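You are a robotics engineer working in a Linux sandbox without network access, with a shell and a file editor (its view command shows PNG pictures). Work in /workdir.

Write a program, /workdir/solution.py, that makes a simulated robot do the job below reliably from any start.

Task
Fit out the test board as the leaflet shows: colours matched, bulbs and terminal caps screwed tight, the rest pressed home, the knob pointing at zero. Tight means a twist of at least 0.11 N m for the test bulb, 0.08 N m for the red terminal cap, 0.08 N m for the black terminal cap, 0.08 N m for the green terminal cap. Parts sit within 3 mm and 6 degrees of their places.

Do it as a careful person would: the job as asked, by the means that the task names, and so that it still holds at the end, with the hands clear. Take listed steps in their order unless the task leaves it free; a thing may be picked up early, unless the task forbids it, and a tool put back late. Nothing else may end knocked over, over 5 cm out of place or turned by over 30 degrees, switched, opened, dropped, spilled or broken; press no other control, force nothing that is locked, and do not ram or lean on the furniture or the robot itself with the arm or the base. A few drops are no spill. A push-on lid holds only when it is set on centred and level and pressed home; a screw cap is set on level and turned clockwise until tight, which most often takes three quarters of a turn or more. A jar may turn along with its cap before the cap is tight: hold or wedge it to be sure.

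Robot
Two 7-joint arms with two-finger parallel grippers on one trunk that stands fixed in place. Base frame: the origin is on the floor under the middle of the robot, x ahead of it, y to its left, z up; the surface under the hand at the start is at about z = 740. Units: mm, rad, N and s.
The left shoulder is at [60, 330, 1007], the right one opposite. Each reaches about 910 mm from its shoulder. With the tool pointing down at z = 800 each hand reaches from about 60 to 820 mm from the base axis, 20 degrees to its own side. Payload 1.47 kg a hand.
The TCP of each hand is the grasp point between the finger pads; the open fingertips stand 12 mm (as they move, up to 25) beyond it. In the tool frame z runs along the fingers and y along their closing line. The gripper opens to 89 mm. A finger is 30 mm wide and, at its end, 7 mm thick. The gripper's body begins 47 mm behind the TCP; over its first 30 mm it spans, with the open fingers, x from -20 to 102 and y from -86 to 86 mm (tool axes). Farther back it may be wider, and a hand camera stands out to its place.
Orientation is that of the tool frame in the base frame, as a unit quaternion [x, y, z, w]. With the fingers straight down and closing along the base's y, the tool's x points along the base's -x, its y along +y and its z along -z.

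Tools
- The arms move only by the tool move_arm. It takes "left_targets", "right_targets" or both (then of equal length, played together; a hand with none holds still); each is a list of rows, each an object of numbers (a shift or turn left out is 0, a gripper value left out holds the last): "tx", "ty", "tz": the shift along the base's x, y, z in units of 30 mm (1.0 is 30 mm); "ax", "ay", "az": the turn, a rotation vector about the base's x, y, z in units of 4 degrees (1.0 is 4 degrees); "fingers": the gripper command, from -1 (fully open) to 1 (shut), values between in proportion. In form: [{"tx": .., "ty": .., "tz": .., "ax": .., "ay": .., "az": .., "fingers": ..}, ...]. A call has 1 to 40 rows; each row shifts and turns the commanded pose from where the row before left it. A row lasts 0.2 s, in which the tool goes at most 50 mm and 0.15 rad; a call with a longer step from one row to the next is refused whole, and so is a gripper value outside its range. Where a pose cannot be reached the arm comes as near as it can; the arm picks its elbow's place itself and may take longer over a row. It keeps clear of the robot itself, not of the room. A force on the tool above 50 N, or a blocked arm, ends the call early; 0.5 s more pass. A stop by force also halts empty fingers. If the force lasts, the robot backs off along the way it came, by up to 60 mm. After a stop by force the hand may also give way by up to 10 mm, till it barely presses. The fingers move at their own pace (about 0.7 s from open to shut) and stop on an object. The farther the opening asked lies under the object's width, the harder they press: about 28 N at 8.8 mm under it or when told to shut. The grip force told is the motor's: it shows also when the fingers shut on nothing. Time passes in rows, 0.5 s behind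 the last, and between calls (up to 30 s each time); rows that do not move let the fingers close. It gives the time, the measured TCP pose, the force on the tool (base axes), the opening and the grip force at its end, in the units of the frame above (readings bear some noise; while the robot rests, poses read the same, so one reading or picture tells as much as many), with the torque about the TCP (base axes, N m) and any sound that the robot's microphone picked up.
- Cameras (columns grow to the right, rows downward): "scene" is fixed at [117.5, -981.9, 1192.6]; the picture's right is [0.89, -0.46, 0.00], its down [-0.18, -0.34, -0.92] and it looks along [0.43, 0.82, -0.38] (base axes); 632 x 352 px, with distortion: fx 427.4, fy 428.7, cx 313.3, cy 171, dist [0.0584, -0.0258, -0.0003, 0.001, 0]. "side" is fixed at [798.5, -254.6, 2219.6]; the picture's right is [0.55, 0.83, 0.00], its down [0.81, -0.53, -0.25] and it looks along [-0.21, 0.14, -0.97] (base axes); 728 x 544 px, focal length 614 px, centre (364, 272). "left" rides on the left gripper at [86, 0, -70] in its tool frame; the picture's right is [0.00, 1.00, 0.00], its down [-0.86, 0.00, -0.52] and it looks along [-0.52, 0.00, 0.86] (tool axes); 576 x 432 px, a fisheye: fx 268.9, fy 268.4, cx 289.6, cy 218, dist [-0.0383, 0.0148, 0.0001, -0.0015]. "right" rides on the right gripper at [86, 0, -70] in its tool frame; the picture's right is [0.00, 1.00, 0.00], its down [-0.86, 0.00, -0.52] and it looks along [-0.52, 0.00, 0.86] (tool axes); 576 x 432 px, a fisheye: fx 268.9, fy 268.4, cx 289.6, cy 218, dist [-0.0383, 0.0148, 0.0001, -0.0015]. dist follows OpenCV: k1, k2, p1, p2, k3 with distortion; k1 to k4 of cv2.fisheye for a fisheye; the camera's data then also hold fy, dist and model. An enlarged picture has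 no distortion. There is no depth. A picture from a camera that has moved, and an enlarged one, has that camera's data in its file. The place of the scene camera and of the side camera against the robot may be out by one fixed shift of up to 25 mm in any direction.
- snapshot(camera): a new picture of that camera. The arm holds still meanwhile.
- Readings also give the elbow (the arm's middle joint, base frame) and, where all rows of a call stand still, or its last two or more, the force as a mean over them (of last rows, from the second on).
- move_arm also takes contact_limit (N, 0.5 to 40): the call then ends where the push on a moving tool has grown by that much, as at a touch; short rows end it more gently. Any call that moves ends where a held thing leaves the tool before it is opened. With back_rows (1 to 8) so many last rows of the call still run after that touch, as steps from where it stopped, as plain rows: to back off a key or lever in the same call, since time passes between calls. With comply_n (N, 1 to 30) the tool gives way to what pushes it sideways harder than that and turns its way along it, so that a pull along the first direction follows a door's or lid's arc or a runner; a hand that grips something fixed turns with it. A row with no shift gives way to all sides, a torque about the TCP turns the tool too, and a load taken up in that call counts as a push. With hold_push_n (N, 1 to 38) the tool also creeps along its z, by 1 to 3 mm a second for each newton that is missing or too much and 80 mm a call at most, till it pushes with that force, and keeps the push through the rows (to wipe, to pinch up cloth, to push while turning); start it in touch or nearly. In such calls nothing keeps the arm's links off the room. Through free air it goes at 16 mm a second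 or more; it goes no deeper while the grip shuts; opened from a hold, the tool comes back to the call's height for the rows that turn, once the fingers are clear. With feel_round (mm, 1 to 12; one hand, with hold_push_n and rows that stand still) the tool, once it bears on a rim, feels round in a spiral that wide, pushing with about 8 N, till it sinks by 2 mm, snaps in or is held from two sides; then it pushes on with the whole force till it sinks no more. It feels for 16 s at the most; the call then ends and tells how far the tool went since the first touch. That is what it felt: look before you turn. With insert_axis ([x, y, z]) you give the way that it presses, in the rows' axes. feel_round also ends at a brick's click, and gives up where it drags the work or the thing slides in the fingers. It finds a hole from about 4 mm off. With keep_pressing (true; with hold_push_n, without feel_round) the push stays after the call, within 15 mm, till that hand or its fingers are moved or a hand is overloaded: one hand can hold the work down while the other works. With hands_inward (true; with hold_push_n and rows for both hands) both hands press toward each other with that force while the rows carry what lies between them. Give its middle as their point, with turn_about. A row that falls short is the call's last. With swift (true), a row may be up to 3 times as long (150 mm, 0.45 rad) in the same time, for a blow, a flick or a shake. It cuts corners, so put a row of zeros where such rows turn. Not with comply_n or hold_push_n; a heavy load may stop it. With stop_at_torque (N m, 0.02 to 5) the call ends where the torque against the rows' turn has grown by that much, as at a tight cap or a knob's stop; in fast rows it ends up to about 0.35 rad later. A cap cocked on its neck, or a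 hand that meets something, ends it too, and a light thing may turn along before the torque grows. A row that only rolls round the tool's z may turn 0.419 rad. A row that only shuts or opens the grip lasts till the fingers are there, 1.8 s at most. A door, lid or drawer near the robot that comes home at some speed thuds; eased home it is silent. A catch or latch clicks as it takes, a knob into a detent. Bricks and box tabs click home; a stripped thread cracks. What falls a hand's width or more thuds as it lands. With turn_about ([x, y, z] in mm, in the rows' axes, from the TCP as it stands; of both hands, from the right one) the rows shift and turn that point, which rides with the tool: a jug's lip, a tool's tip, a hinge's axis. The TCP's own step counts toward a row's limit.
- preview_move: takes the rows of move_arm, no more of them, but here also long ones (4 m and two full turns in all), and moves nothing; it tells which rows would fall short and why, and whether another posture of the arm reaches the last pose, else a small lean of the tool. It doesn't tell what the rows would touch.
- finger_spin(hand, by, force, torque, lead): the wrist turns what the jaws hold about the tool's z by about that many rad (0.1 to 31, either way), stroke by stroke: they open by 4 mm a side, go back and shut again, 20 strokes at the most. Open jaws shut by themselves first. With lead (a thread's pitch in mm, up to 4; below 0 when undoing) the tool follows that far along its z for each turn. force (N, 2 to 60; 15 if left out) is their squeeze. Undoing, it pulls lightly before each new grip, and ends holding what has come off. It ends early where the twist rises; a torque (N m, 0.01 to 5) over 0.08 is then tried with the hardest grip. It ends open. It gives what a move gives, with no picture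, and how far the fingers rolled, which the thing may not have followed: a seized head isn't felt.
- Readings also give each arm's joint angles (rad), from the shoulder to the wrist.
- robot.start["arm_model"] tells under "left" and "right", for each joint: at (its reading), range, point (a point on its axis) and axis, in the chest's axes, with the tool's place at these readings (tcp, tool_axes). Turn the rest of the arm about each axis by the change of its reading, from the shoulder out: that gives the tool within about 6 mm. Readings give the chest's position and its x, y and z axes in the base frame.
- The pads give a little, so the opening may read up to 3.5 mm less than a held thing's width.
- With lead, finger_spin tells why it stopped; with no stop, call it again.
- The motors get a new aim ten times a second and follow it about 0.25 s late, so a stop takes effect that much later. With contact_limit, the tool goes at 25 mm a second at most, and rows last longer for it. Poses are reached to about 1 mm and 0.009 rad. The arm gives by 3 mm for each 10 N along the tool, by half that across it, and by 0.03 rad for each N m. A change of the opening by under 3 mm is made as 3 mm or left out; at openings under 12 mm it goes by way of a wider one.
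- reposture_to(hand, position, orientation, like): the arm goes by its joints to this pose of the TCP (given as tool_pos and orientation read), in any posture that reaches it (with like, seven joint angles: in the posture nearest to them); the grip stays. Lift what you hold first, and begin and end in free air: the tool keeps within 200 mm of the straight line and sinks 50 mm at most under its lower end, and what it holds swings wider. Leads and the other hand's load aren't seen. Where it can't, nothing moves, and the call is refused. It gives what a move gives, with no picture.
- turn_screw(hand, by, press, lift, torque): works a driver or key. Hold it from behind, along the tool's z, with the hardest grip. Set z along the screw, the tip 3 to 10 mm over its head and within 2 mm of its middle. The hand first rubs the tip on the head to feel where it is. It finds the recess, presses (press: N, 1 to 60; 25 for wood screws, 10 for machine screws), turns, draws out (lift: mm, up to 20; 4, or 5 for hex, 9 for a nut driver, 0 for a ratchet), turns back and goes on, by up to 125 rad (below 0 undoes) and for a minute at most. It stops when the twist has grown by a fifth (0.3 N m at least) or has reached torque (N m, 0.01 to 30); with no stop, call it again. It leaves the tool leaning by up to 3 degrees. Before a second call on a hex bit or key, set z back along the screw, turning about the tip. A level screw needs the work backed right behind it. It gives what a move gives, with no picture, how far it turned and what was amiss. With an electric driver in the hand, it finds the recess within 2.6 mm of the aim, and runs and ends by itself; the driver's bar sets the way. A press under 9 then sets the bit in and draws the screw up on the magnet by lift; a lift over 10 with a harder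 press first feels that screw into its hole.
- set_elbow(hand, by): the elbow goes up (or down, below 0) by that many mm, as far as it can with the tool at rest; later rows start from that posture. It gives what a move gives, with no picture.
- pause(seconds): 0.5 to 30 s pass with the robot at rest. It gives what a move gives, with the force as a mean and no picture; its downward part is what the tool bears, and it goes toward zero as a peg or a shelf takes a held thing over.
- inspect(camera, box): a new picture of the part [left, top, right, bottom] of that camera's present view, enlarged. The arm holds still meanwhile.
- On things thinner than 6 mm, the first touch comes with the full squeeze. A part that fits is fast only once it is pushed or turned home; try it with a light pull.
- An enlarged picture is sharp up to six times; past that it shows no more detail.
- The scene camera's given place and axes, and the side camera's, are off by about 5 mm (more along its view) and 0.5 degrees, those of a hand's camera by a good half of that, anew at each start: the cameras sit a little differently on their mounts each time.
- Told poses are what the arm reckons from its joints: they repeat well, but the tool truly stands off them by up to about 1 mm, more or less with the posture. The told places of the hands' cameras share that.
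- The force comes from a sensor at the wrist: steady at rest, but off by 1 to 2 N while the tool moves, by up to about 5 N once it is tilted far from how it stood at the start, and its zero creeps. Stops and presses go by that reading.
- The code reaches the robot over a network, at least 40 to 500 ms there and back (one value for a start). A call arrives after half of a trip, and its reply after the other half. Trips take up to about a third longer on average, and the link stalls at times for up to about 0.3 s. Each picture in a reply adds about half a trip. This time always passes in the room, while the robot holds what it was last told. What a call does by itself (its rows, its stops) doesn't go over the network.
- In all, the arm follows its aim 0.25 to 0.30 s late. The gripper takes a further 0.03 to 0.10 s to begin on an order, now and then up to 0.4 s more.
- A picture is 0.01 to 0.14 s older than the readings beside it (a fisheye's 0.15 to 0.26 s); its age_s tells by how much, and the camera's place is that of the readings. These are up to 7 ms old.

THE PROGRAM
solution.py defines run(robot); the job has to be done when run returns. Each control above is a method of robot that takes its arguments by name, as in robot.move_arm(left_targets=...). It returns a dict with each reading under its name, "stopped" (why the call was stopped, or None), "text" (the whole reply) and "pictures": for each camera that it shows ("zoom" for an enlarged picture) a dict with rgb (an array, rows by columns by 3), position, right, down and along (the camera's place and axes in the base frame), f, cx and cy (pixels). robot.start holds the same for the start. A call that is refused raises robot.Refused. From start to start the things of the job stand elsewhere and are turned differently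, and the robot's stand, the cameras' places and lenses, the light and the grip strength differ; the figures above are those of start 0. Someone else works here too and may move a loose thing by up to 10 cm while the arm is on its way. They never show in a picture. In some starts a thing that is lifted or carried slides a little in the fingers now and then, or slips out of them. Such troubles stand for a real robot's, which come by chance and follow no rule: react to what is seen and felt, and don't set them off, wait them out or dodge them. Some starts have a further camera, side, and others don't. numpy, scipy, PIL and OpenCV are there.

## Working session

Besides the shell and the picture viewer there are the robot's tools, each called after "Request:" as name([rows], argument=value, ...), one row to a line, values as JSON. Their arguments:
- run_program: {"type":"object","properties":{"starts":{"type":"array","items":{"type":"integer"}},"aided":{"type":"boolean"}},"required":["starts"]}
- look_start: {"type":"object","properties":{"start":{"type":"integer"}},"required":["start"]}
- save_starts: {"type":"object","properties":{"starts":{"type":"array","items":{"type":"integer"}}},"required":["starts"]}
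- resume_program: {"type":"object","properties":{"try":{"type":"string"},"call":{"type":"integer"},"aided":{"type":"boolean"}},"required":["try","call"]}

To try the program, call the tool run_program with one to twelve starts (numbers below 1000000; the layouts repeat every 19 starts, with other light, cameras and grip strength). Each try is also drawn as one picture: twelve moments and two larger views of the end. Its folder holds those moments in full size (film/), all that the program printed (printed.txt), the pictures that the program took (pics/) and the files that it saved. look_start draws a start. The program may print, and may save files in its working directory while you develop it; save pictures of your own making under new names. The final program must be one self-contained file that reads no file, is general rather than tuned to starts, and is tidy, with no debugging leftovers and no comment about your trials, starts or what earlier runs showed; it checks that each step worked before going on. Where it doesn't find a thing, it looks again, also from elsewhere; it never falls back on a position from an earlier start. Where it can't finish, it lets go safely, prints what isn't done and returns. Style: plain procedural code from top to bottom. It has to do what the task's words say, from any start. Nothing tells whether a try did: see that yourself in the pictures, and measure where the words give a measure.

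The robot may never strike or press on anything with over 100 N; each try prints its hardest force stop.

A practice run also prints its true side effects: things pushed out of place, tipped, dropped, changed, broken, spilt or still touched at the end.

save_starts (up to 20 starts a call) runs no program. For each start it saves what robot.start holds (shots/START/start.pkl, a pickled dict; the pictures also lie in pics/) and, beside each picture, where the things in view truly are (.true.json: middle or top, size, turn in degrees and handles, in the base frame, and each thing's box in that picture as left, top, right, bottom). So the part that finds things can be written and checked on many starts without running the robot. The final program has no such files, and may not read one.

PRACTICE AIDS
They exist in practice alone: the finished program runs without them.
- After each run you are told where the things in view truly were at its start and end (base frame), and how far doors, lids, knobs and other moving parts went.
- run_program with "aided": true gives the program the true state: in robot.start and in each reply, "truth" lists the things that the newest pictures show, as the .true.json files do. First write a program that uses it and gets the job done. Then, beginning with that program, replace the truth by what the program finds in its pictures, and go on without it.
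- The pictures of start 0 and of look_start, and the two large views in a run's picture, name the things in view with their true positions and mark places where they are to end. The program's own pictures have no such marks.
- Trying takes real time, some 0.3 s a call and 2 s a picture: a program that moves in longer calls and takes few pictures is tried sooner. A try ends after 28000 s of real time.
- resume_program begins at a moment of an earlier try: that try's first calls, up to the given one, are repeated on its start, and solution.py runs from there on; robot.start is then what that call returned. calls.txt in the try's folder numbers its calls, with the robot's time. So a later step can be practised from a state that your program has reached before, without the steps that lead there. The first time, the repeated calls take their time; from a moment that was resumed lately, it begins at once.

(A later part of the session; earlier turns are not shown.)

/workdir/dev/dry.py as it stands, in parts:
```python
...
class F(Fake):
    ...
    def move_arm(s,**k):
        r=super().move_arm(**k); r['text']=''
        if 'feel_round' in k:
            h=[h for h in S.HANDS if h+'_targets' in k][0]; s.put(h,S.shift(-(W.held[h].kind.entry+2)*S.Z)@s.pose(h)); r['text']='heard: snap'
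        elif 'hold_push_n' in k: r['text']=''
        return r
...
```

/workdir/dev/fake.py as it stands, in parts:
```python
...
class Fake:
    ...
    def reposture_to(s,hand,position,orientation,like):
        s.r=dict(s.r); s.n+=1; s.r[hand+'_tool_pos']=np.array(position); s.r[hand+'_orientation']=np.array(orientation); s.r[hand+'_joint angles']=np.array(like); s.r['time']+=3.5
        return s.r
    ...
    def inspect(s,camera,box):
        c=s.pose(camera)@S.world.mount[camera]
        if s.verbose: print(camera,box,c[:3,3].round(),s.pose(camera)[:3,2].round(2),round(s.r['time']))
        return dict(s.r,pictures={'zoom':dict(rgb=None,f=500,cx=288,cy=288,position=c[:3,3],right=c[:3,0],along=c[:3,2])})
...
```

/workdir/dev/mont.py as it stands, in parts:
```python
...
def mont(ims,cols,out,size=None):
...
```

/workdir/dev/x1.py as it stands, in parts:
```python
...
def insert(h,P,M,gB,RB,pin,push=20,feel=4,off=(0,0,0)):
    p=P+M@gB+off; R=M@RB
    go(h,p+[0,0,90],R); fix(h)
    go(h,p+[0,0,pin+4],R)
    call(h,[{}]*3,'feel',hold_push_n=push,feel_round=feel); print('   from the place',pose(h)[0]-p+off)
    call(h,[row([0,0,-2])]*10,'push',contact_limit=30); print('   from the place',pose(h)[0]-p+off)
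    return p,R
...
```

```bash
cd /workdir; ls runs | tail -20; ls runs/050_start345; ls runs/050_start345/film; cmp solution.py dev/final_050.py; wc solution.py; cat dev/mont.py; cat dev/ends.py
```

```text
049_start338
049_start339
049_start342
049_start343
049_start344
049_start346
049_start350
049_start356
050_start345
050_start347
050_start348
050_start349
050_start351
050_start352
050_start353
050_start354
050_start355
050_start357
050_start358
050_start359
calls.txt
film
film.png
pics
printed.txt
solution.py
00_0s.png
01_34s.png
02_76s.png
03_140s.png
04_200s.png
05_290s.png
06_584s.png
07_803s.png
08_990s.png
09_1160s.png
10_1485s.png
11_1768s.png
  2358  14968 113827 solution.py
import sys,pickle,cv2,numpy as np,glob,os
def last(): return sorted(glob.glob('/workdir/runs/*'))[-1]
def mont(ims,cols,out,size=None):
    ims=[np.ascontiguousarray(i) for i in ims]
    if size: ims=[cv2.resize(i,(size,int(size*i.shape[0]/i.shape[1])),interpolation=cv2.INTER_AREA) for i in ims]
    h=max(i.shape[0] for i in ims); w=max(i.shape[1] for i in ims)
    rows=(len(ims)+cols-1)//cols
    M=np.zeros((h*rows,w*cols,3),np.uint8)
    for k,i in enumerate(ims): M[k//cols*h:k//cols*h+i.shape[0],k%cols*w:k%cols*w+i.shape[1]]=i if i.ndim==3 else i[...,None]
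    cv2.imwrite(out,M[:,:,::-1])
"""last picture of each try of a run, and the screw results"""
import cv2,numpy as np,sys,glob,os,re
sys.path.insert(0,'/workdir/dev')
from mont import mont
ims=[]
for run in sys.argv[1:]:
  for d in sorted(glob.glob(f'/workdir/runs/{run}_*')):
    f=sorted(glob.glob(d+'/pics/*.png'),key=lambda f:int(os.path.basename(f).split('_')[0]))[-1]
    im=cv2.imread(f)[:,:,::-1].copy()
    cv2.putText(im,os.path.basename(d),(10,40),0,1.2,(255,255,0),2)
    ims.append(im)
    t=open(d+'/log.txt').read()
    print(os.path.basename(d),re.findall(r"fingers rolled: (-?[\d.]+)",t),len(re.findall("rose to the torque",t)))
mont(ims,4,'/workdir/pics/a.png',360)
```

```bash
cd /workdir; for d in runs/050_start*; do echo $d $(ls $d/pics | grep png | sort -n | tail -4); done; python3 -c "
from PIL import Image
print(Image.open('runs/050_start345/film.png').size, Image.open('runs/050_start345/film/11_1768s.png').size)"; tail -30 runs/050_start345/calls.txt | cut -c1-300; cat runs/050_start345/printed.txt
```

```text
runs/050_start345 786_zoom.png 798_zoom.png 803_zoom.png 812_zoom.png
runs/050_start347 811_zoom.png 823_zoom.png 828_zoom.png 837_zoom.png
runs/050_start348 778_zoom.png 790_zoom.png 795_zoom.png 802_zoom.png
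runs/050_start349 851_zoom.png 862_zoom.png 867_zoom.png 876_zoom.png
runs/050_start351 860_zoom.png 871_zoom.png 876_zoom.png 885_zoom.png
runs/050_start352 805_zoom.png 816_zoom.png 823_zoom.png 830_zoom.png
runs/050_start353 913_zoom.png 924_zoom.png 930_zoom.png 939_zoom.png
runs/050_start354 850_zoom.png 861_zoom.png 866_zoom.png 873_zoom.png
runs/050_start355 1063_zoom.png 1075_zoom.png 1080_zoom.png 1089_zoom.png
runs/050_start357 855_zoom.png 867_zoom.png 873_zoom.png 882_zoom.png
runs/050_start358 813_zoom.png 825_zoom.png 830_zoom.png 839_zoom.png
runs/050_start359 922_zoom.png 933_zoom.png 938_zoom.png 944_zoom.png
(1280, 1000) (640, 400)
734 1637.2 s move_arm
735 1638.6 s move_arm
736 1642.4 s move_arm
737 1644.1 s move_arm
738 1646.6 s move_arm
739 1649.5 s reposture_to
740 1649.7 s inspect
741 1655.7 s move_arm
742 1657.1 s move_arm
743 1659.2 s move_arm
744 1661.4 s reposture_to
745 1661.6 s inspect
746 1665.1 s move_arm
747 1666.4 s move_arm
748 1667.8 s move_arm
749 1669.1 s move_arm
750 1670.4 s move_arm
751 1671.8 s move_arm
752 1673.2 s move_arm
753 1674.5 s move_arm
754 1674.8 s inspect
755 1676.1 s move_arm
756 1677.4 s move_arm
757 1738.0 s finger_spin
758 1757.7 s finger_spin
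759 1759.4 s move_arm
760 1760.5 s move_arm
761 1764.3 s move_arm
762 1766.1 s move_arm
763 1767.8 s reposture_to
The board is fitted out.
```

View /workdir/runs/050_start345/film.png

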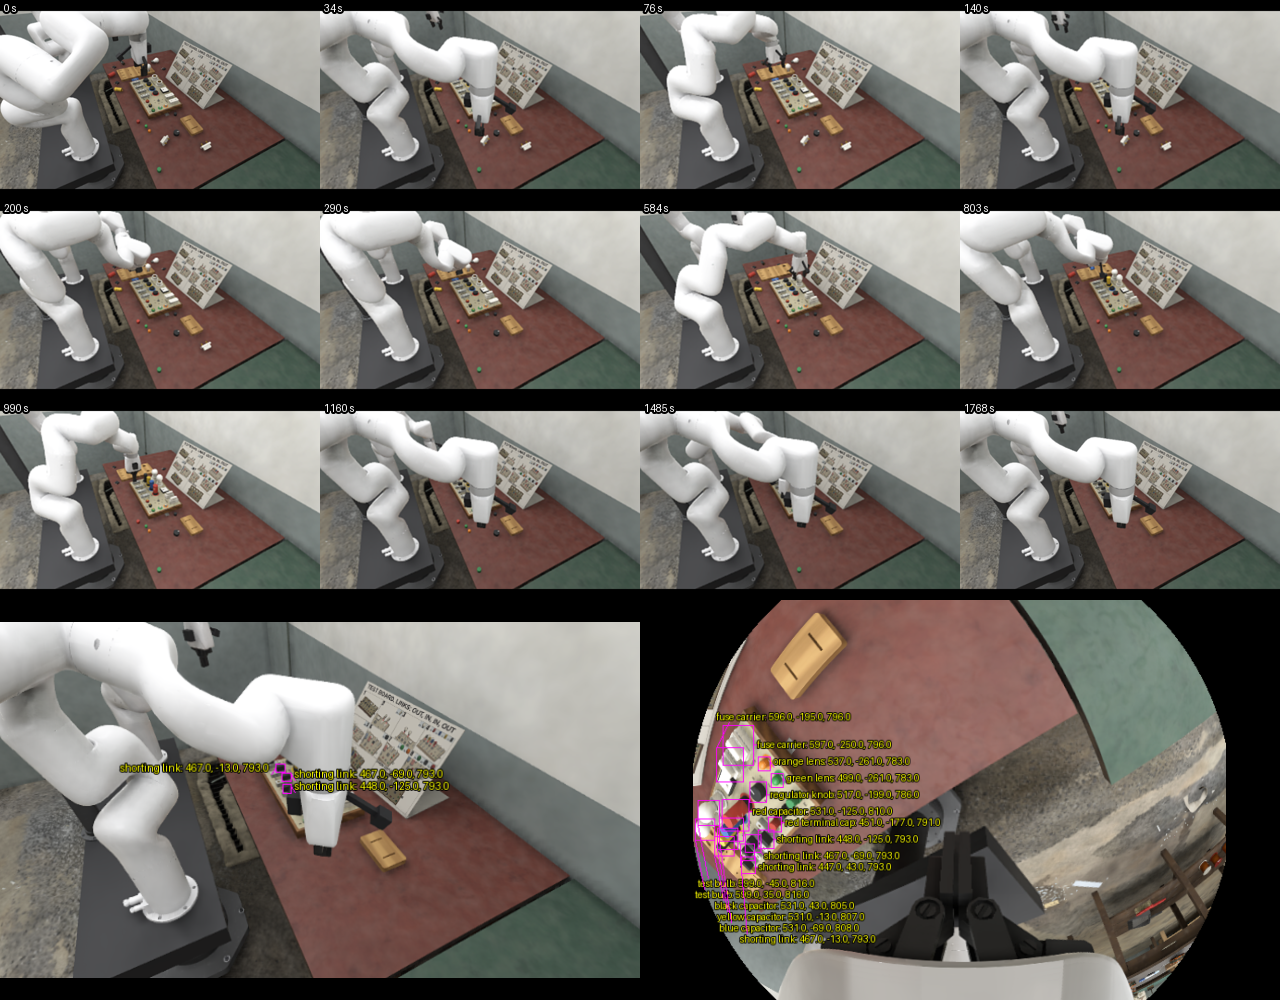

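```bash
cd /workdir; cat > dev/ends2.py <<'E'
import cv2,numpy as np,sys,glob,os
sys.path.insert(0,'/workdir/dev')
from mont import mont
ims=[];ends=[]
for run in sys.argv[1:]:
  for d in sorted(glob.glob(f'/workdir/runs/{run}_*')):
    f=sorted(glob.glob(d+'/pics/*.png'),key=lambda f:int(os.path.basename(f).split('_')[0]))[-1]
    im=cv2.imread(f)[:,:,::-1].copy()
    cv2.putText(im,os.path.basename(d),(10,40),0,1.2,(255,255,0),2)
    ims.append(im)
    e=cv2.imread(d+'/film.png')[600:,640:,::-1].copy()
    cv2.putText(e,os.path.basename(d),(10,30),0,0.8,(255,255,0),2)
    ends.append(e)
mont(ims,4,'/workdir/pics/a.png',360)
mont(ends,3,'/workdir/pics/b.png')
E
python3 dev/ends2.py 050; grep -n "def screw" -A75 solution.py | head -150
```

```text
2189:def screw_tight(hand, kind, seat):
2190-    """Screws a part down, and off again if it seems cocked. Gives whether it is tight, and its height."""
2191-    gap, pitch, rolled, tight = opening(hand), PITCH[kind.family], 0.0, False
2192-    for _ in range(6):
2193-        if not tight and rolled < 40:
2194-            text = call("finger_spin", hand=hand, by=22, force=15, torque=TWIST[kind.family], lead=pitch)["text"]
2195-            rolled += sum(map(float, re.findall(r"fingers rolled: (-?[\d.]+)", text)))
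2196-            tight = "rose to the torque" in text
2197-    fast = tight and rolled > LEAST_ROLL
2198-    if not fast:
2199-        call("finger_spin", hand=hand, by=-min(rolled + 4, 25), force=15, torque=0.3, lead=-pitch)
2200-        set_fingers(hand, gap)
2201-    return fast, touch_top(hand, kind, seat)
2202-
2203-
2204-def turn_to_zero(hand, seat):
2205-    """Turns the knob till its pointer is seen to stand at zero. Gives whether it does."""
2206-    for _ in range(8):
2207-        set_fingers(hand, 50)
2208-        error = twist(aim_pointer(seat, photo(hand, apply(seat, KNOB.middle), KNOB.radius + 12)), seat)[2]
2209-        if abs(error) < np.radians(3.5):
2210-            return True
2211-        place = frame(tool(hand)[:3, 0], -Z, apply(seat, (KNOB.hold + tip(32)) * Z))
2212-        approach(hand, place, -Z)
2213-        set_fingers(hand, 0)
2214-        follow(hand, between(tool(hand), tool(hand) @ turn(Z, -np.degrees(error)), 5), stop_at_torque=0.2)
2215-        set_fingers(hand, 50)
2216-        withdraw(hand, 50 * Z)
2217-    return False
2218-
2219-
2220-def set_in(hand):
2221-    """Brings a part held from the top to its seat and makes it fast there."""
2222-    part = world.held[hand]
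2223-    kind = part.kind
2224-    way = seating(kind, hand, part.grip[hand], part.width)
2225-    if way is None:
2226-        part.setbacks += 2
2227-        raise Setback("the " + kind.name + " cannot be set in as it is held")
2228-    seat = way[1]
2229-    rest(OTHER[hand])
2230-    travel(hand, shift(45 * Z) @ seat @ inverse(part.grip[hand]))
2231-    check_grip(hand, [hand])
2232-    room = finger_room(seat @ inverse(part.grip[hand]), part.width)
2233-    gap = part.width + 8 if room is None else room[1]
2234-    if not lead_in(hand, seat):
2235-        withdraw(hand, 45 * Z)
2236-        part.shown = False
2237-        raise Setback("the " + kind.name + " did not go in")
2238-    on_axis = frame(tool(hand)[:3, 0], -Z, [*(tool(hand) @ part.grip[hand])[:2, 3], tool(hand)[2, 3]])
2239-    let_go(hand, gap, seat)
2240-    if kind.family in PITCH:
2241-        straight(hand, on_axis, 3)
2242-    fast, height = (screw_tight if kind.family in PITCH else press_home)(hand, kind, seat)
2243-    withdraw(hand, 40 * Z)
2244-    if height < -HEIGHT_DOUBT:
2245-        lose(part, seat[:3, 3], "is not in its seat")
2246-    part.done = fast and height < HEIGHT_DOUBT
2247-    if not part.done:
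2248-        part.pose = shift(height * Z) @ seat
2249-        part.setbacks += 1
2250-        raise Setback("the " + kind.name + " is not fast in its seat")
2251-    if kind is KNOB and not turn_to_zero(hand, seat):
2252-        world.not_done.append("the knob's pointer")
2253-
2254-
2255-# ---------------------------------------------------------------- the job
2256-
2257-def holding_hand():
2258-    return next((hand for hand in HANDS if world.held[hand] is not None), None)
2259-
2260-
2261-def fetch(kind):
2262-    """Picks up a part of this kind, or clears the way for that."""
2263-    grasp = choose_grasp(kind)
2264-    if grasp is None:
```

View /workdir/pics/a.png

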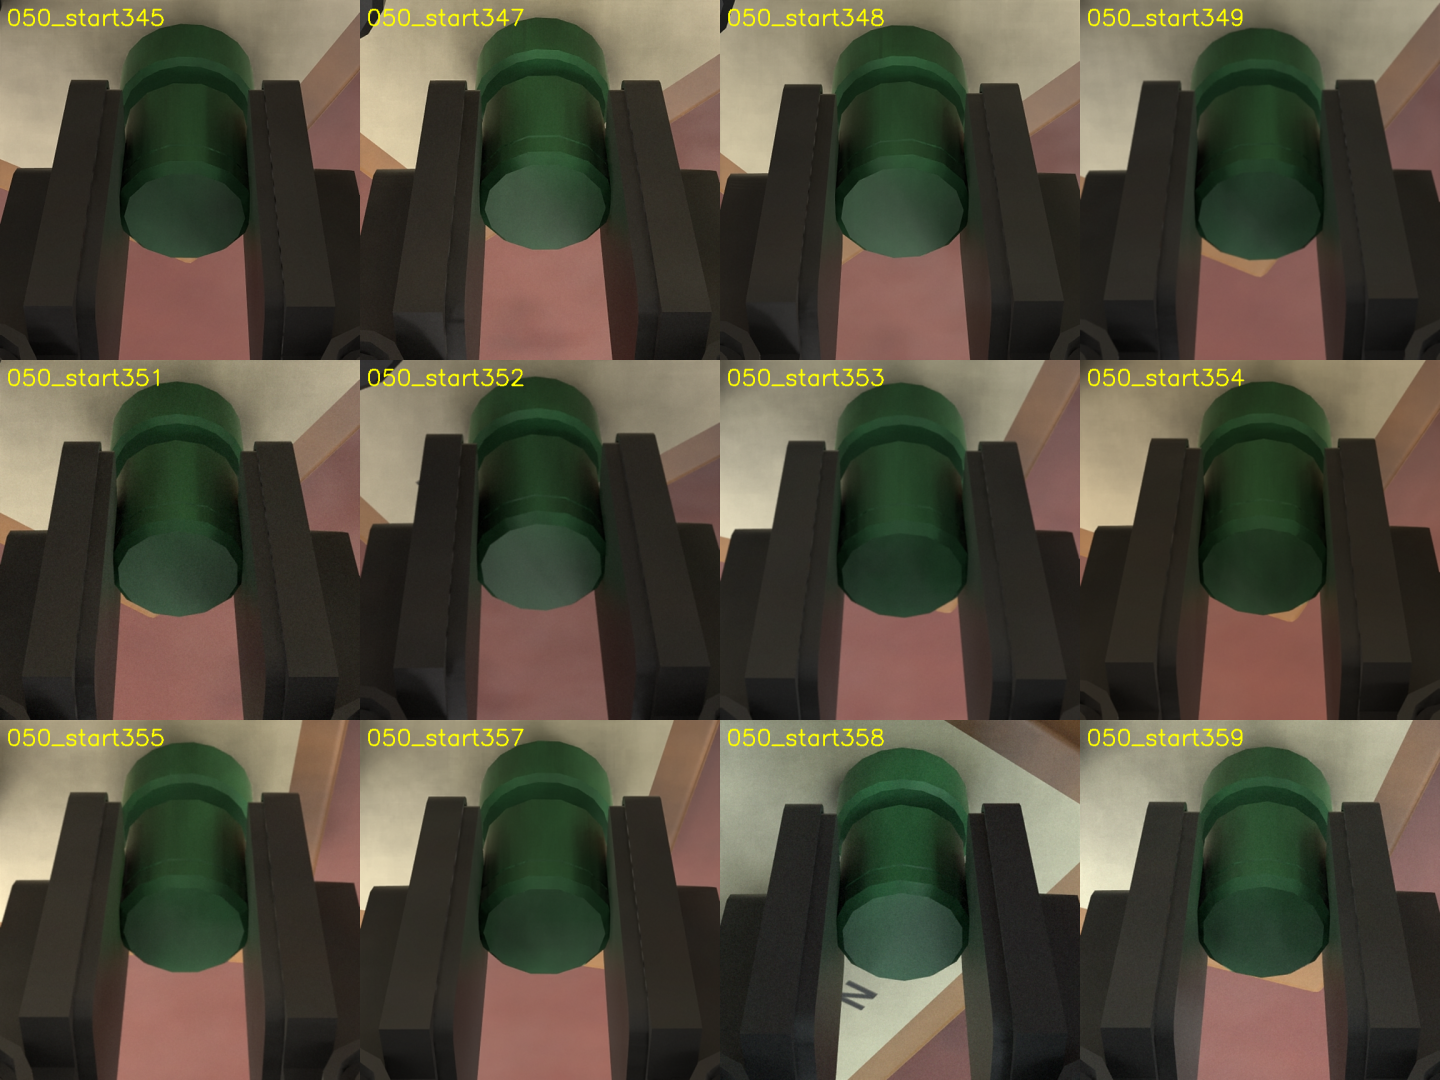

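```bash
cd /workdir; ls runs/050_start347/film runs/050_start347 ; grep -n "def rest" -A25 solution.py; sed -n 2255,2358p solution.py
```

```text
runs/050_start347:
calls.txt
film
film.png
pics
printed.txt
solution.py

runs/050_start347/film:
00_0s.png
01_37s.png
02_86s.png
03_156s.png
04_227s.png
05_354s.png
06_568s.png
07_950s.png
08_1110s.png
09_1298s.png
10_1664s.png
11_1914s.png
628:def resting(hand):
629-    return apart(tool(hand), REST[hand])[0] < 20
630-
631-
632:def rest(hand):
633-    if not resting(hand):
634-        travel(hand, REST[hand])
635-
636-
637-# ---------------------------------------------------------------- pictures
638-
639-def camera_pose(picture):
640-    return frame(picture["right"], picture["along"], picture["position"])
641-
642-
643-def photo(hand, target, radius):
644-    """An enlarged picture from a hand's camera of what lies within a radius round a point."""
645-    lens = world.robot.start["pictures"][hand]
646-    x, y, z = apply(inverse(tool(hand) @ world.mount[hand] @ world.mount_error[hand]), target)
647-    off_axis = np.arctan2(np.hypot(x, y), z)
648-    pixel = [lens["cx"], lens["cy"]] + lens["f"] * off_axis * (1 + lens["dist"][0] * off_axis ** 2) * unit([x, y])
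649-    half = np.clip(lens["f"] * np.arctan2(radius, np.linalg.norm([x, y, z])), 40, 150)
650-    pixel = np.clip(pixel, half, np.array(lens["rgb"].shape[1::-1]) - half)
651-    picture = call("inspect", camera=hand, box=[int(v) for v in np.r_[pixel - half, pixel + half]])["pictures"]["zoom"]
652-    return SimpleNamespace(hand=hand, rgb=picture["rgb"], f=picture["f"], told=camera_pose(picture),
653-                           centre=np.array([picture["cx"], picture["cy"]]),
654-                           hands={h: (tool(h), max(round(opening(h)), 0)) for h in HANDS})
655-
656-
657-def eye(view):
# ---------------------------------------------------------------- the job

def holding_hand():
    return next((hand for hand in HANDS if world.held[hand] is not None), None)


def fetch(kind):
    """Picks up a part of this kind, or clears the way for that."""
    grasp = choose_grasp(kind)
    if grasp is None:
        part = loose_parts(kind)[0]
        lose(part, middle(part), "cannot be reached")
    if in_a_rack(grasp.part):
        pull_out(grasp)
    elif grasp.use == "drag":
        drag(grasp)
    else:
        pick_up(grasp)


def advance(kind):
    """Takes the next step toward having a part of this kind in its seat. Gives whether it is there."""
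    hand = holding_hand()
    if hand is not None:
        part = world.held[hand]
        check_held(hand)
        unwanted = part.kind is not kind or part.use in ("carry", "rough") or part.setbacks > 2
        if unwanted and (part.use != "axial" or part.kind.small or part.setbacks > 4):
            put_down(hand)
            part.setbacks = 0
        elif unwanted or part.use != "axial":
            hand_over(hand)
        elif not part.shown and (part.kind.family == "capacitor" or part.setbacks > 0):
            present(hand)
        else:
            set_in(hand)
            return True
    elif world.to_look_at:
        look_round(world.to_look_at.pop())
    elif world.survey_due or not loose_parts(kind):
        survey_again()
    else:
        fetch(kind)
    return False


def make_safe():
    """Takes the next step toward laying down any capacitor that stands on its pins, where it may topple
    or work a rack out of place. Gives whether none stands."""
    standing = list(filter(on_its_pins, loose_parts()))
    if holding_hand() or world.to_look_at:
        return advance(None)
    if standing:
        world.survey_due = True
        fetch(standing[0].kind)
    return not standing


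def persist(step, *arguments):
    """Takes steps toward an aim until it is reached or too much has gone wrong. Gives whether it is reached."""
    setbacks, last_survey, world.failed_grasps = 0, world.surveys + 4, []
    for _ in range(80):
        try:
            if step(*arguments):
                return True
        except (Setback, ValueError) as setback:  # the second comes of a picture that offers nothing to fit
            print("Setback:", setback)
            setbacks += 1
            world.survey_due |= setbacks % 4 == 0
            if holding_hand():
                world.held[holding_hand()].setbacks += 1
        if setbacks > 14 or world.surveys >= last_survey:
            break
    return False


def hands_clear():
    """Lays down whatever is still held and takes both hands away from the table."""
    for hand in HANDS * 3:
        try:
            if world.held[hand] is not None:
                put_down(hand)
            rest(hand)
        except Setback as setback:
            print("Setback:", setback)
            if world.held[hand] is not None:
                world.held[hand].setbacks = 9


def run(robot):
    begin(robot)
    try:
        take_stock(get_bearings())
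    except (Setback, ValueError) as setback:
        print("Nothing is done:", setback)
        return
    world.survey_due = bool(missing_kinds())
    persist(make_safe)
    while world.steps:
        if not persist(advance, world.steps[0][0]):
            world.not_done.append(world.steps[0][0].name)
        world.steps.pop(0)
    hands_clear()
    print("Not done: " + ", ".join(world.not_done) if world.not_done else "The board is fitted out.")
```

View /workdir/pics/b.png

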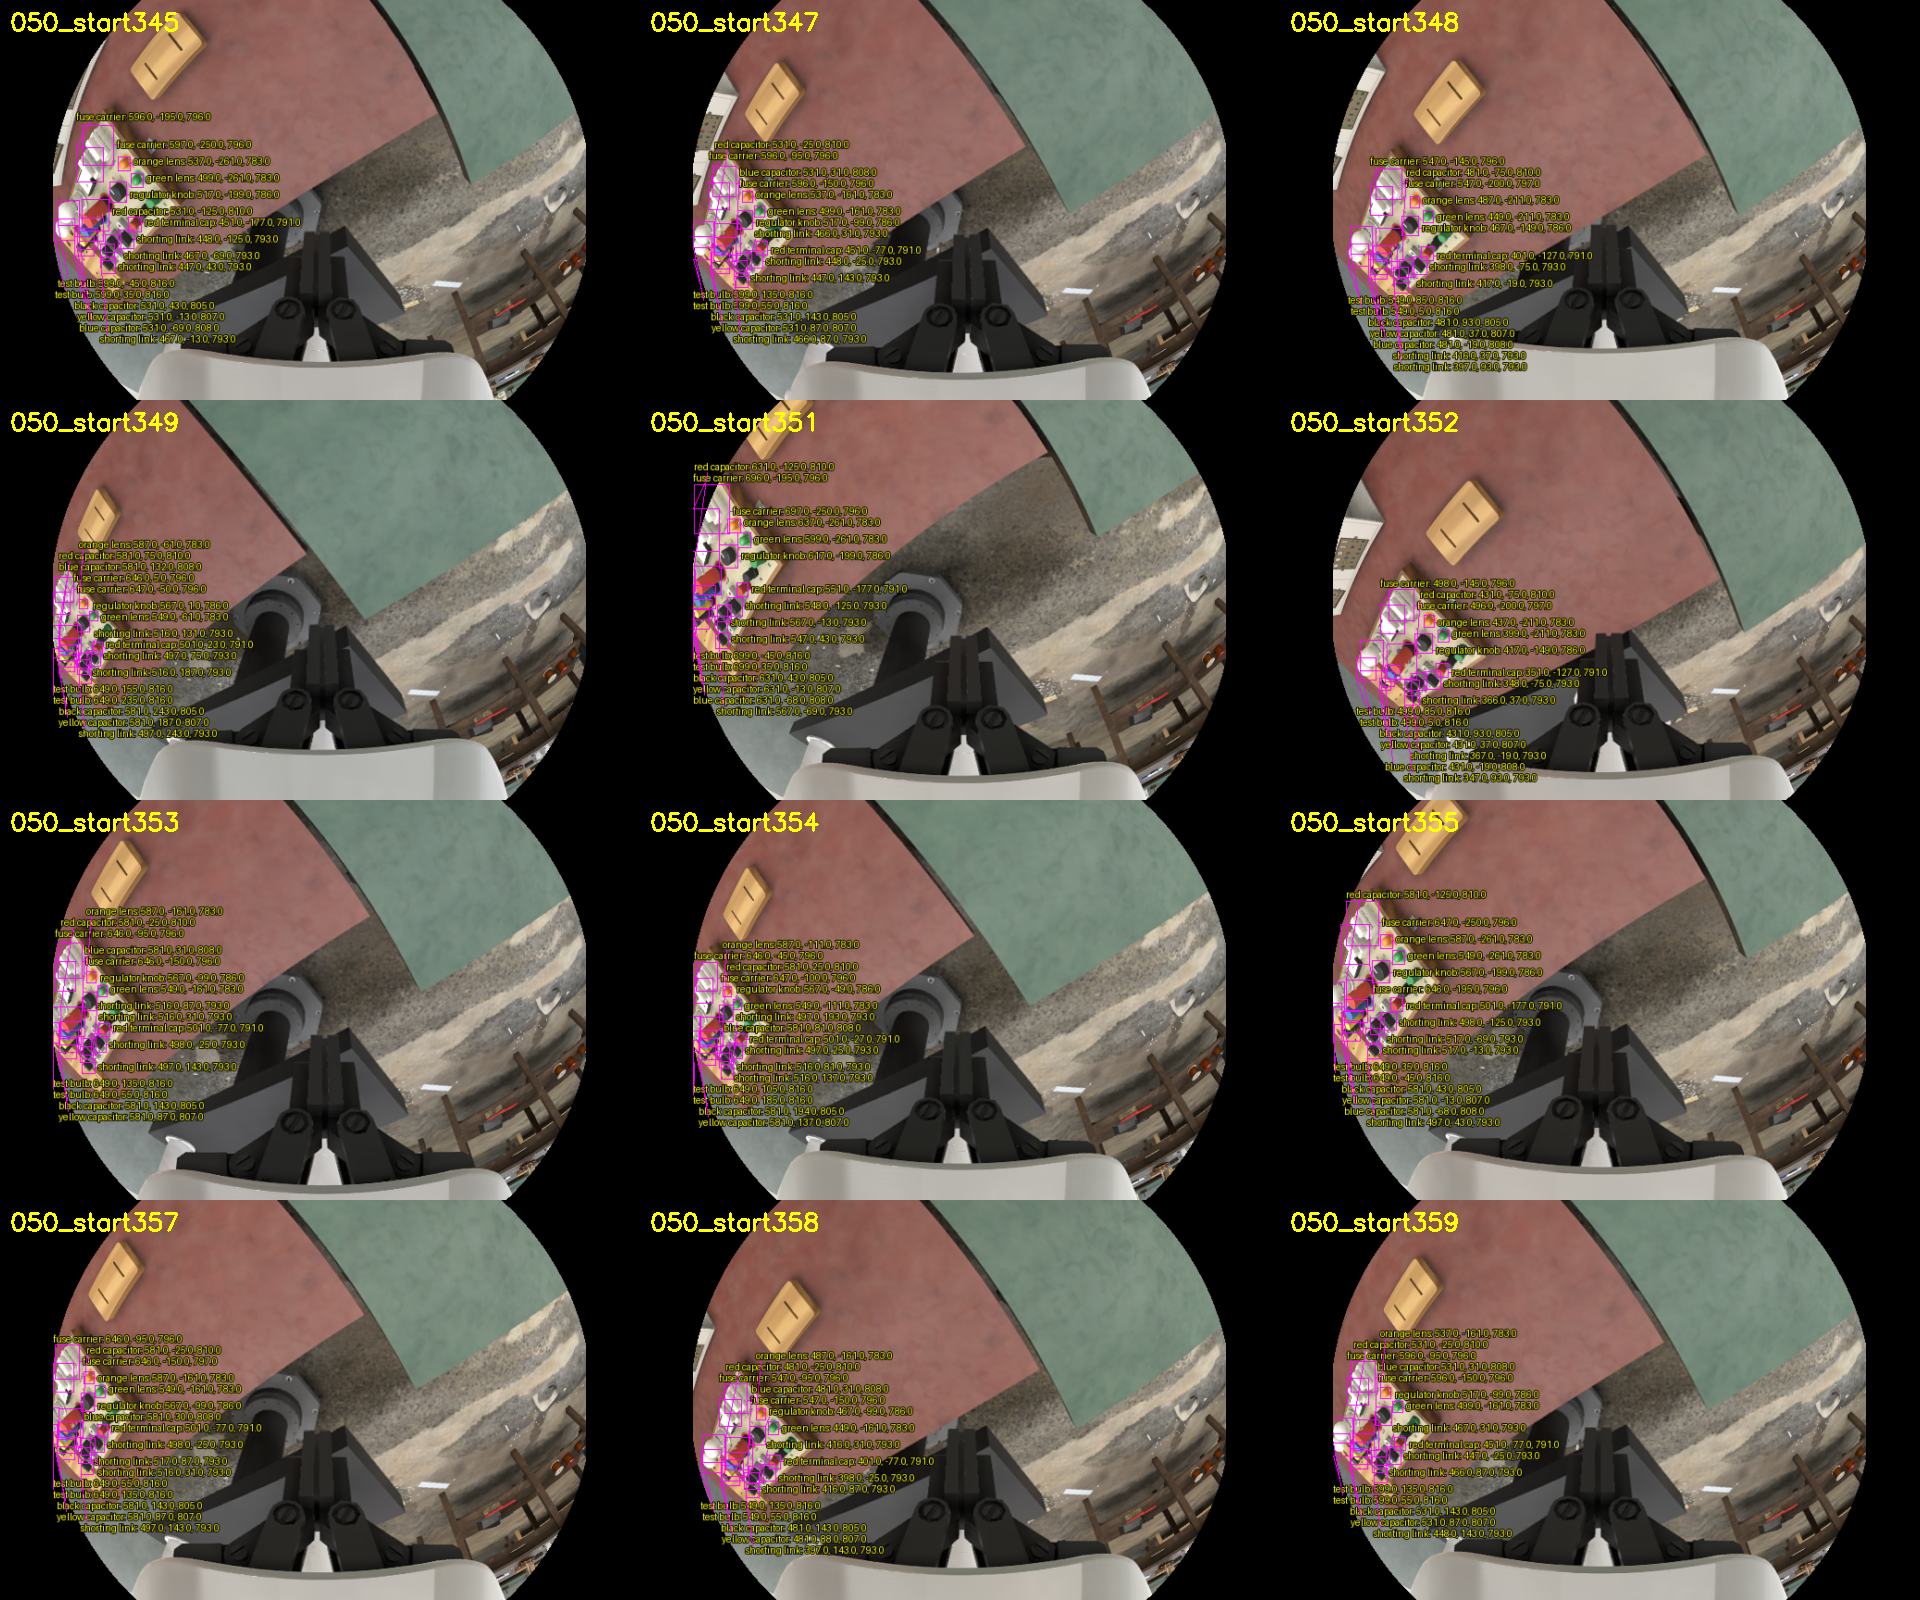

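```bash
cd /workdir; grep -n "terminal cap\|^REST\|^TWIST\|^HEIGHT_DOUBT\|^LEAST_ROLL" solution.py; for d in runs/050_start*; do echo $d $(tail -1 $d/calls.txt); done
cat > dev/endlook.py <<'E'
import numpy as np
from PIL import Image
def run(robot):
    r = robot.snapshot(camera="right")
    t = r["truth"]
    print(str(t)[:600])
E
cp dev/endlook.py solution.py
```

```text
1:"""Fits out the test board: fuses, bulbs, capacitors, links, knob, lenses, terminal caps.
310:CAPS = [make_kind(colour + " terminal cap", "cap", [solid(lathe([(9.4, 0), (9.4, 15.5), (8.6, 18)]), colour)],
624:REST = {hand: beside_shoulder(hand, 35) for hand in HANDS}
625:RESTING_LIMB = {hand: limb(hand, REST[hand], posture(hand, REST[hand]), hand_points(round(OPEN))) for hand in HANDS}
2101:TWIST = {"bulb": 0.15, "cap": 0.12}
2102:LEAST_ROLL = 12.0  # rad; a thread that gets tight sooner is cocked
2103:HEIGHT_DOUBT = 4.0  # by which a height felt with an arm may be out
runs/050_start345 763 1767.8 s reposture_to
runs/050_start347 786 1913.4 s reposture_to
runs/050_start348 756 1700.5 s reposture_to
runs/050_start349 825 1834.3 s reposture_to
runs/050_start351 833 1871.9 s reposture_to
runs/050_start352 783 1696.0 s reposture_to
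runs/050_start353 884 2069.4 s reposture_to
runs/050_start354 822 1758.3 s reposture_to
runs/050_start355 1038 2070.5 s reposture_to
runs/050_start357 833 1819.4 s reposture_to
runs/050_start358 793 1704.9 s reposture_to
runs/050_start359 890 2159.2 s reposture_to
```

```bash
cd /workdir; ls shots | head -3; f=$(ls shots/0/pics/*.true.json | head -1); head -c 700 $f; grep -rn "\"truth\"\|'truth'" dev/*.py | head -5
```

```text
0
1
10
{"time_s": 0.0, "things": [{"name": "test bulb", "centre": [682.0, 314.0, 759.0], "size": [45.0, 45.0, 75.0], "yaw": 134.0, "tilt": 79, "foot_top_z": [723.0, 795.0], "box": [372, 261, 399, 282]}, {"name": "test bulb", "centre": [727.0, 92.0, 759.0], "size": [45.0, 45.0, 75.0], "yaw": 22.0, "tilt": 79, "foot_top_z": [723.0, 795.0], "box": [273, 277, 301, 299]}, {"name": "fuse carrier", "centre": [353.0, -230.0, 752.0], "size": [24.0, 54.0, 36.0], "yaw": 28.0, "tilt": 108, "foot_top_z": [735.0, 769.0], "box": [98, 112, 127, 143]}, {"name": "fuse carrier", "centre": [809.0, -402.0, 752.0], "size": [24.0, 54.0, 36.0], "yaw": -63.0, "tilt": 108, "foot_top_z": [735.0, 769.0], "box": [106, 286, 125dev/drops.py:9:            c=[np.array(t['centre']) for t in e['truth'] if NAME.get(t['name'],t['name'])==e['kind']]
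dev/e5.py:34:                  truth=world.readings.get("truth"), board=world.board, table=world.table, table_top=world.table_top, clutter=world.clutter, racks=world.racks)
dev/endlook.py:5:    t = r["truth"]
```

```bash
cd /workdir; cat > dev/endlook.py <<'E'
import numpy as np
def run(robot):
    t = robot.snapshot(camera="right")["truth"]
    t = t["things"] if isinstance(t, dict) else t
    c = np.array([x["centre"] for x in t if x["name"] == "red terminal cap"][0])
    robot.reposture_to(hand="right", position=[float(c[0] - 75), float(c[1] - 42), 885.0], orientation=[0, 1, 0, 0])
    robot.move_arm(right_targets=[{"fingers": -1}] * 4)
    robot.inspect(camera="right", box=[190, 50, 390, 250])
E
cp dev/endlook.py solution.py
```

```text
(no output)
```

Request:
resume_program(try="050_start355", call=1038, aided=true)

```text
start 355: the program ran to its end; ended at 2077 s after 4 calls; force stops 0; side effects: none; picture: runs/051_start355/film.png
truly, at the start (base frame, mm): test bulb middle [660.0, 275.0, 782.0], turned -90.0 degrees; test bulb middle [802.0, 245.0, 759.0], turned 83.0 degrees; fuse carrier middle [405.0, -596.0, 752.0], turned 59.0 degrees; fuse carrier middle [425.0, -203.0, 752.0], turned -14.0 degrees; black capacitor middle [361.0, 222.0, 752.0], turned 80.0 degrees; shorting link middle [507.0, 127.0, 746.0], turned 36.0 degrees; yellow capacitor middle [494.0, 417.0, 753.0], turned 152.0 degrees; shorting link middle [435.0, 129.0, 746.0], turned 167.0 degrees; blue capacitor middle [435.0, 8.0, 755.0], turned 92.0 degrees; shorting link middle [400.0, 76.0, 746.0], turned 90.0 degrees; red capacitor middle [574.0, 406.0, 756.0], turned -83.0 degrees; shorting link middle [401.0, -72.0, 746.0], turned -40.0 degrees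; regulator knob middle [490.0, -411.0, 749.0], turned 82.0 degrees; orange lens middle [615.0, -529.0, 748.0], turned -165.0 degrees; green lens middle [444.0, -432.0, 748.0], turned -100.0 degrees; red terminal cap middle [518.0, -322.0, 749.0], turned 144.0 degrees
truly, at the end (base frame, mm): test bulb middle [649.0, 35.0, 816.0], turned -113.0 degrees; test bulb middle [649.0, -45.0, 816.0], turned 36.0 degrees; fuse carrier middle [647.0, -250.0, 796.0], turned 90.0 degrees; fuse carrier middle [646.0, -195.0, 796.0], turned 90.0 degrees; black capacitor middle [581.0, 43.0, 805.0], turned -90.0 degrees; shorting link middle [498.0, -125.0, 793.0], turned -90.0 degrees; yellow capacitor middle [581.0, -13.0, 807.0], turned 90.0 degrees; shorting link middle [517.0, -69.0, 793.0], turned -90.0 degrees; blue capacitor middle [581.0, -68.0, 808.0], turned 90.0 degrees; shorting link middle [517.0, -13.0, 793.0], turned -91.0 degrees; red capacitor middle [581.0, -125.0, 810.0], turned 90.0 degrees; shorting link middle [497.0, 43.0, 793.0], turned 90.0 degrees; regulator knob middle [567.0, -199.0, 786.0], turned -89.0 degrees; orange lens middle [587.0, -261.0, 783.0], turned -101.0 degrees; green lens middle [549.0, -261.0, 783.0], turned -41.0 degrees; red terminal cap middle [501.0, -177.0, 791.0], turned 122.0 degrees
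```

```bash
cd /workdir; ls runs | tail -2; ls runs/$(ls runs | tail -1)/pics | tail
```

```text
050_start359
051_start355
1101_right.json
1101_right.png
1104_zoom.json
1104_zoom.png
```

View /workdir/runs/051_start355/pics/1104_zoom.png

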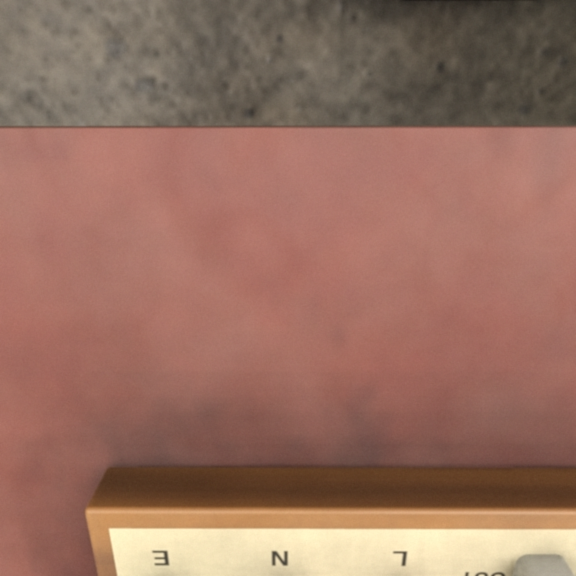

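```bash
cd /workdir; cp dev/final_050.py solution.py; cat runs/050_start355/printed.txt; cat runs/050_start359/printed.txt; sed -n 2095,2188p solution.py
```

```text
Setback: the link could not be picked up
Setback: the link slipped out of the fingers
Setback: the link has to be taken otherwise
Setback: the link did not go in
Setback: the link is not held as it should be
Setback: the link had to be left to find its own rest
Setback: the link has to be taken otherwise
Setback: the link is not fast in its seat
Setback: the link is not fast in its seat
Setback: the right hand was stopped on its way
Setback: the link slipped out of the fingers
Setback: the link has to be taken otherwise
The board is fitted out.
Setback: the link had to be dragged free
Setback: the link had to be dragged free
Setback: the link could not be picked up
Setback: the link could not be picked up
Setback: the link could not be picked up
Setback: the link had to be dragged free
The board is fitted out.
    check_grip(taker, [taker, giver])


# ---------------------------------------------------------------- setting parts in

PITCH = {"bulb": 3.6, "cap": 1.0}
TWIST = {"bulb": 0.15, "cap": 0.12}
LEAST_ROLL = 12.0  # rad; a thread that gets tight sooner is cocked
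HEIGHT_DOUBT = 4.0  # by which a height felt with an arm may be out
PUSH = {"fuse": 24, "capacitor": 24, "link": 12, "knob": 8, "lens": 6, "bulb": 5, "cap": 5}  # with the part in the grip
GIVE_UP, GIVE_OUT = 0.85, 0.27  # mm by which an arm gives for each newton that it bears


def height_over(hand, seat):
    return (tool(hand) @ world.held[hand].grip[hand] - seat)[2, 3]


def force_on(hand):
    return np.array(world.readings[hand + "_ft_force"])


def nudge(hand, *vectors, **options):
    """Shifts a hand's aim by one step after the other. Returns why it was stopped, or None."""
    rows = [dict(zip(("tx", "ty", "tz"), (vector / 30).tolist())) for vector in vectors]
    return call("move_arm", **{hand + "_targets": rows + [{}, {}]}, **options)["stopped"]


def snapped():
    """Whether something has snapped in, and has not popped out again."""
    return [sound for sound in world.sounds if sound in ("snap", "pop")][-1:] == ["snap"]


def sink(hand, goal, force, pinned=False):
    """Pushes a hand down step by step till it is as low as a point, bears with this force or something snaps.

    The hand keeps over the point till it first bears, and from then on gives way sideways, unless it is pinned.
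    """
    zero, aim = force_on(hand), tool(hand)[:3, 3]
    inward = unit((SHOULDER[hand] - goal) * [1, 1, 0])
    push, lean, guided, world.sounds = 0 * Z, 0.0, False, []
    for _ in range(24):
        bearing, miss = pinned or push[2] > 1.5, goal - tool(hand)[:3, 3]
        guided = not pinned and (guided or bearing)
        stride = min(4 if bearing else 2.5, GIVE_UP * (force + 2 - push[2]))
        more_lean = bearing * GIVE_OUT * (push[2] + stride / GIVE_UP) - lean
        aside = more_lean * inward + (0.2 * push * bearing + 0.7 * miss * (not guided)) * [1, 1, 0]
        if nudge(hand, aside - stride * Z) if push[2] < 26 else nudge(hand, aside, hold_push_n=min(push[2] + 8, 38)):
            return  # stopped, and so eased already
        aim, lean, push = aim + aside - stride * Z, lean + more_lean, force_on(hand) - zero
        if push[2] > force or tool(hand)[2, 3] < goal[2] or snapped():
            break
    nudge(hand, np.clip(tool(hand)[:3, 3] - aim, -15, 42))


def lead_in(hand, seat):
    """Sets a held part into its seat, feeling for the way if it must. Gives whether it sits there."""
    part = world.held[hand]
    kind, place = part.kind, seat @ inverse(part.grip[hand])
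    well_in = kind.rim - (4 if kind.family in PITCH else 2.5)
    if approach(hand, shift((kind.rim + 3) * Z) @ place, -Z) > 5:
        return False
    sink(hand, place[:3, 3] - 2.5 * Z, min(PUSH[kind.family], 12))
    if not snapped() and height_over(hand, seat) > (kind.rim - 1 if kind.family == "capacitor" else well_in):
        nudge(hand, 0 * Z, hold_push_n=10, feel_round=3 if kind.small or part.setbacks else 2, insert_axis=[0, 0, -1])
    if not snapped() and PUSH[kind.family] > 12 and height_over(hand, seat) < kind.rim - 0.6:
        sink(hand, np.r_[tool(hand)[:2, 3], place[2, 3] - 2.5], PUSH[kind.family])
    if snapped():
        return True
    check_grip(hand, [hand])
    height, own = height_over(hand, seat), tool(hand) @ part.grip[hand]
    return height < well_in and close(own, shift(height * Z) @ seat, 4.5, 4 if kind is KNOB else 8)


def touch_top(hand, kind, seat):
    """Feels for a part's top with the shut fingertips. Gives by how much it stands higher than when it is home."""
    on_top = frame(tool(hand)[:3, 0], -Z, seat[:3, 3] + (kind.top + tip(0) + 0.4) * Z)
    straight(hand, shift((kind.rim + 6) * Z) @ on_top, 15)
    set_fingers(hand, 0)
    approach(hand, shift(-7 * Z) @ on_top, -Z, limit=4, slowly=kind.rim + 8)
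    return (tool(hand) - on_top)[2, 3]


def press_home(hand, kind, seat):
    """Presses a part home unless it has snapped in already. Gives whether it is fast, and its height."""
    height = touch_top(hand, kind, seat)
    home = tool(hand)[:3, 3] - height * Z
    if not snapped() and height > -HEIGHT_DOUBT:
        sink(hand, home - HEIGHT_DOUBT * Z, 37.2, pinned=True)
        height = tool(hand)[2, 3] - home[2]
        if snapped() and height > HEIGHT_DOUBT:
            height = touch_top(hand, kind, seat)
    return snapped(), height
```

```bash
cd /workdir; sed -i 's/box=\[190, 50, 390, 250\]/box=[210, 220, 370, 380]/' dev/endlook.py; cp dev/endlook.py solution.py
```

```text
(no output)
```

Request:
resume_program(try="050_start355", call=1038, aided=true)

```text
start 355: the program ran to its end; ended at 2077 s after 4 calls; force stops 0; side effects: none; picture: runs/052_start355/film.png
truly, at the start (base frame, mm): test bulb middle [660.0, 275.0, 782.0], turned -90.0 degrees; test bulb middle [802.0, 245.0, 759.0], turned 83.0 degrees; fuse carrier middle [405.0, -596.0, 752.0], turned 59.0 degrees; fuse carrier middle [425.0, -203.0, 752.0], turned -14.0 degrees; black capacitor middle [361.0, 222.0, 752.0], turned 80.0 degrees; shorting link middle [507.0, 127.0, 746.0], turned 36.0 degrees; yellow capacitor middle [494.0, 417.0, 753.0], turned 152.0 degrees; shorting link middle [435.0, 129.0, 746.0], turned 167.0 degrees; blue capacitor middle [435.0, 8.0, 755.0], turned 92.0 degrees; shorting link middle [400.0, 76.0, 746.0], turned 90.0 degrees; red capacitor middle [574.0, 406.0, 756.0], turned -83.0 degrees; shorting link middle [401.0, -72.0, 746.0], turned -40.0 degrees; regulator knob middle [490.0, -411.0, 749.0], turned 82.0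 degrees; orange lens middle [615.0, -529.0, 748.0], turned -165.0 degrees; green lens middle [444.0, -432.0, 748.0], turned -100.0 degrees; red terminal cap middle [518.0, -322.0, 749.0], turned 144.0 degrees
truly, at the end (base frame, mm): test bulb middle [649.0, 35.0, 816.0], turned -113.0 degrees; test bulb middle [649.0, -45.0, 816.0], turned 36.0 degrees; fuse carrier middle [647.0, -250.0, 796.0], turned 90.0 degrees; fuse carrier middle [646.0, -195.0, 796.0], turned 90.0 degrees; black capacitor middle [581.0, 43.0, 805.0], turned -90.0 degrees; shorting link middle [498.0, -125.0, 793.0], turned -90.0 degrees; yellow capacitor middle [581.0, -13.0, 807.0], turned 90.0 degrees; shorting link middle [517.0, -69.0, 793.0], turned -90.0 degrees; blue capacitor middle [581.0, -68.0, 808.0], turned 90.0 degrees; shorting link middle [517.0, -13.0, 793.0], turned -91.0 degrees; red capacitor middle [581.0, -125.0, 810.0], turned 90.0 degrees; shorting link middle [497.0, 43.0, 793.0], turned 90.0 degrees; regulator knob middle [567.0, -199.0, 786.0], turned -89.0 degrees; orange lens middle [587.0, -261.0, 783.0], turned -101.0 degrees; green lens middle [549.0, -261.0, 783.0], turned -41.0 degrees; red terminal cap middle [501.0, -177.0, 791.0], turned 122.0 degrees
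```

```bash
cd /workdir; cp dev/final_050.py solution.py; cp runs/052_start355/pics/*zoom.png pics/a.png
```

```text
(no output)
```

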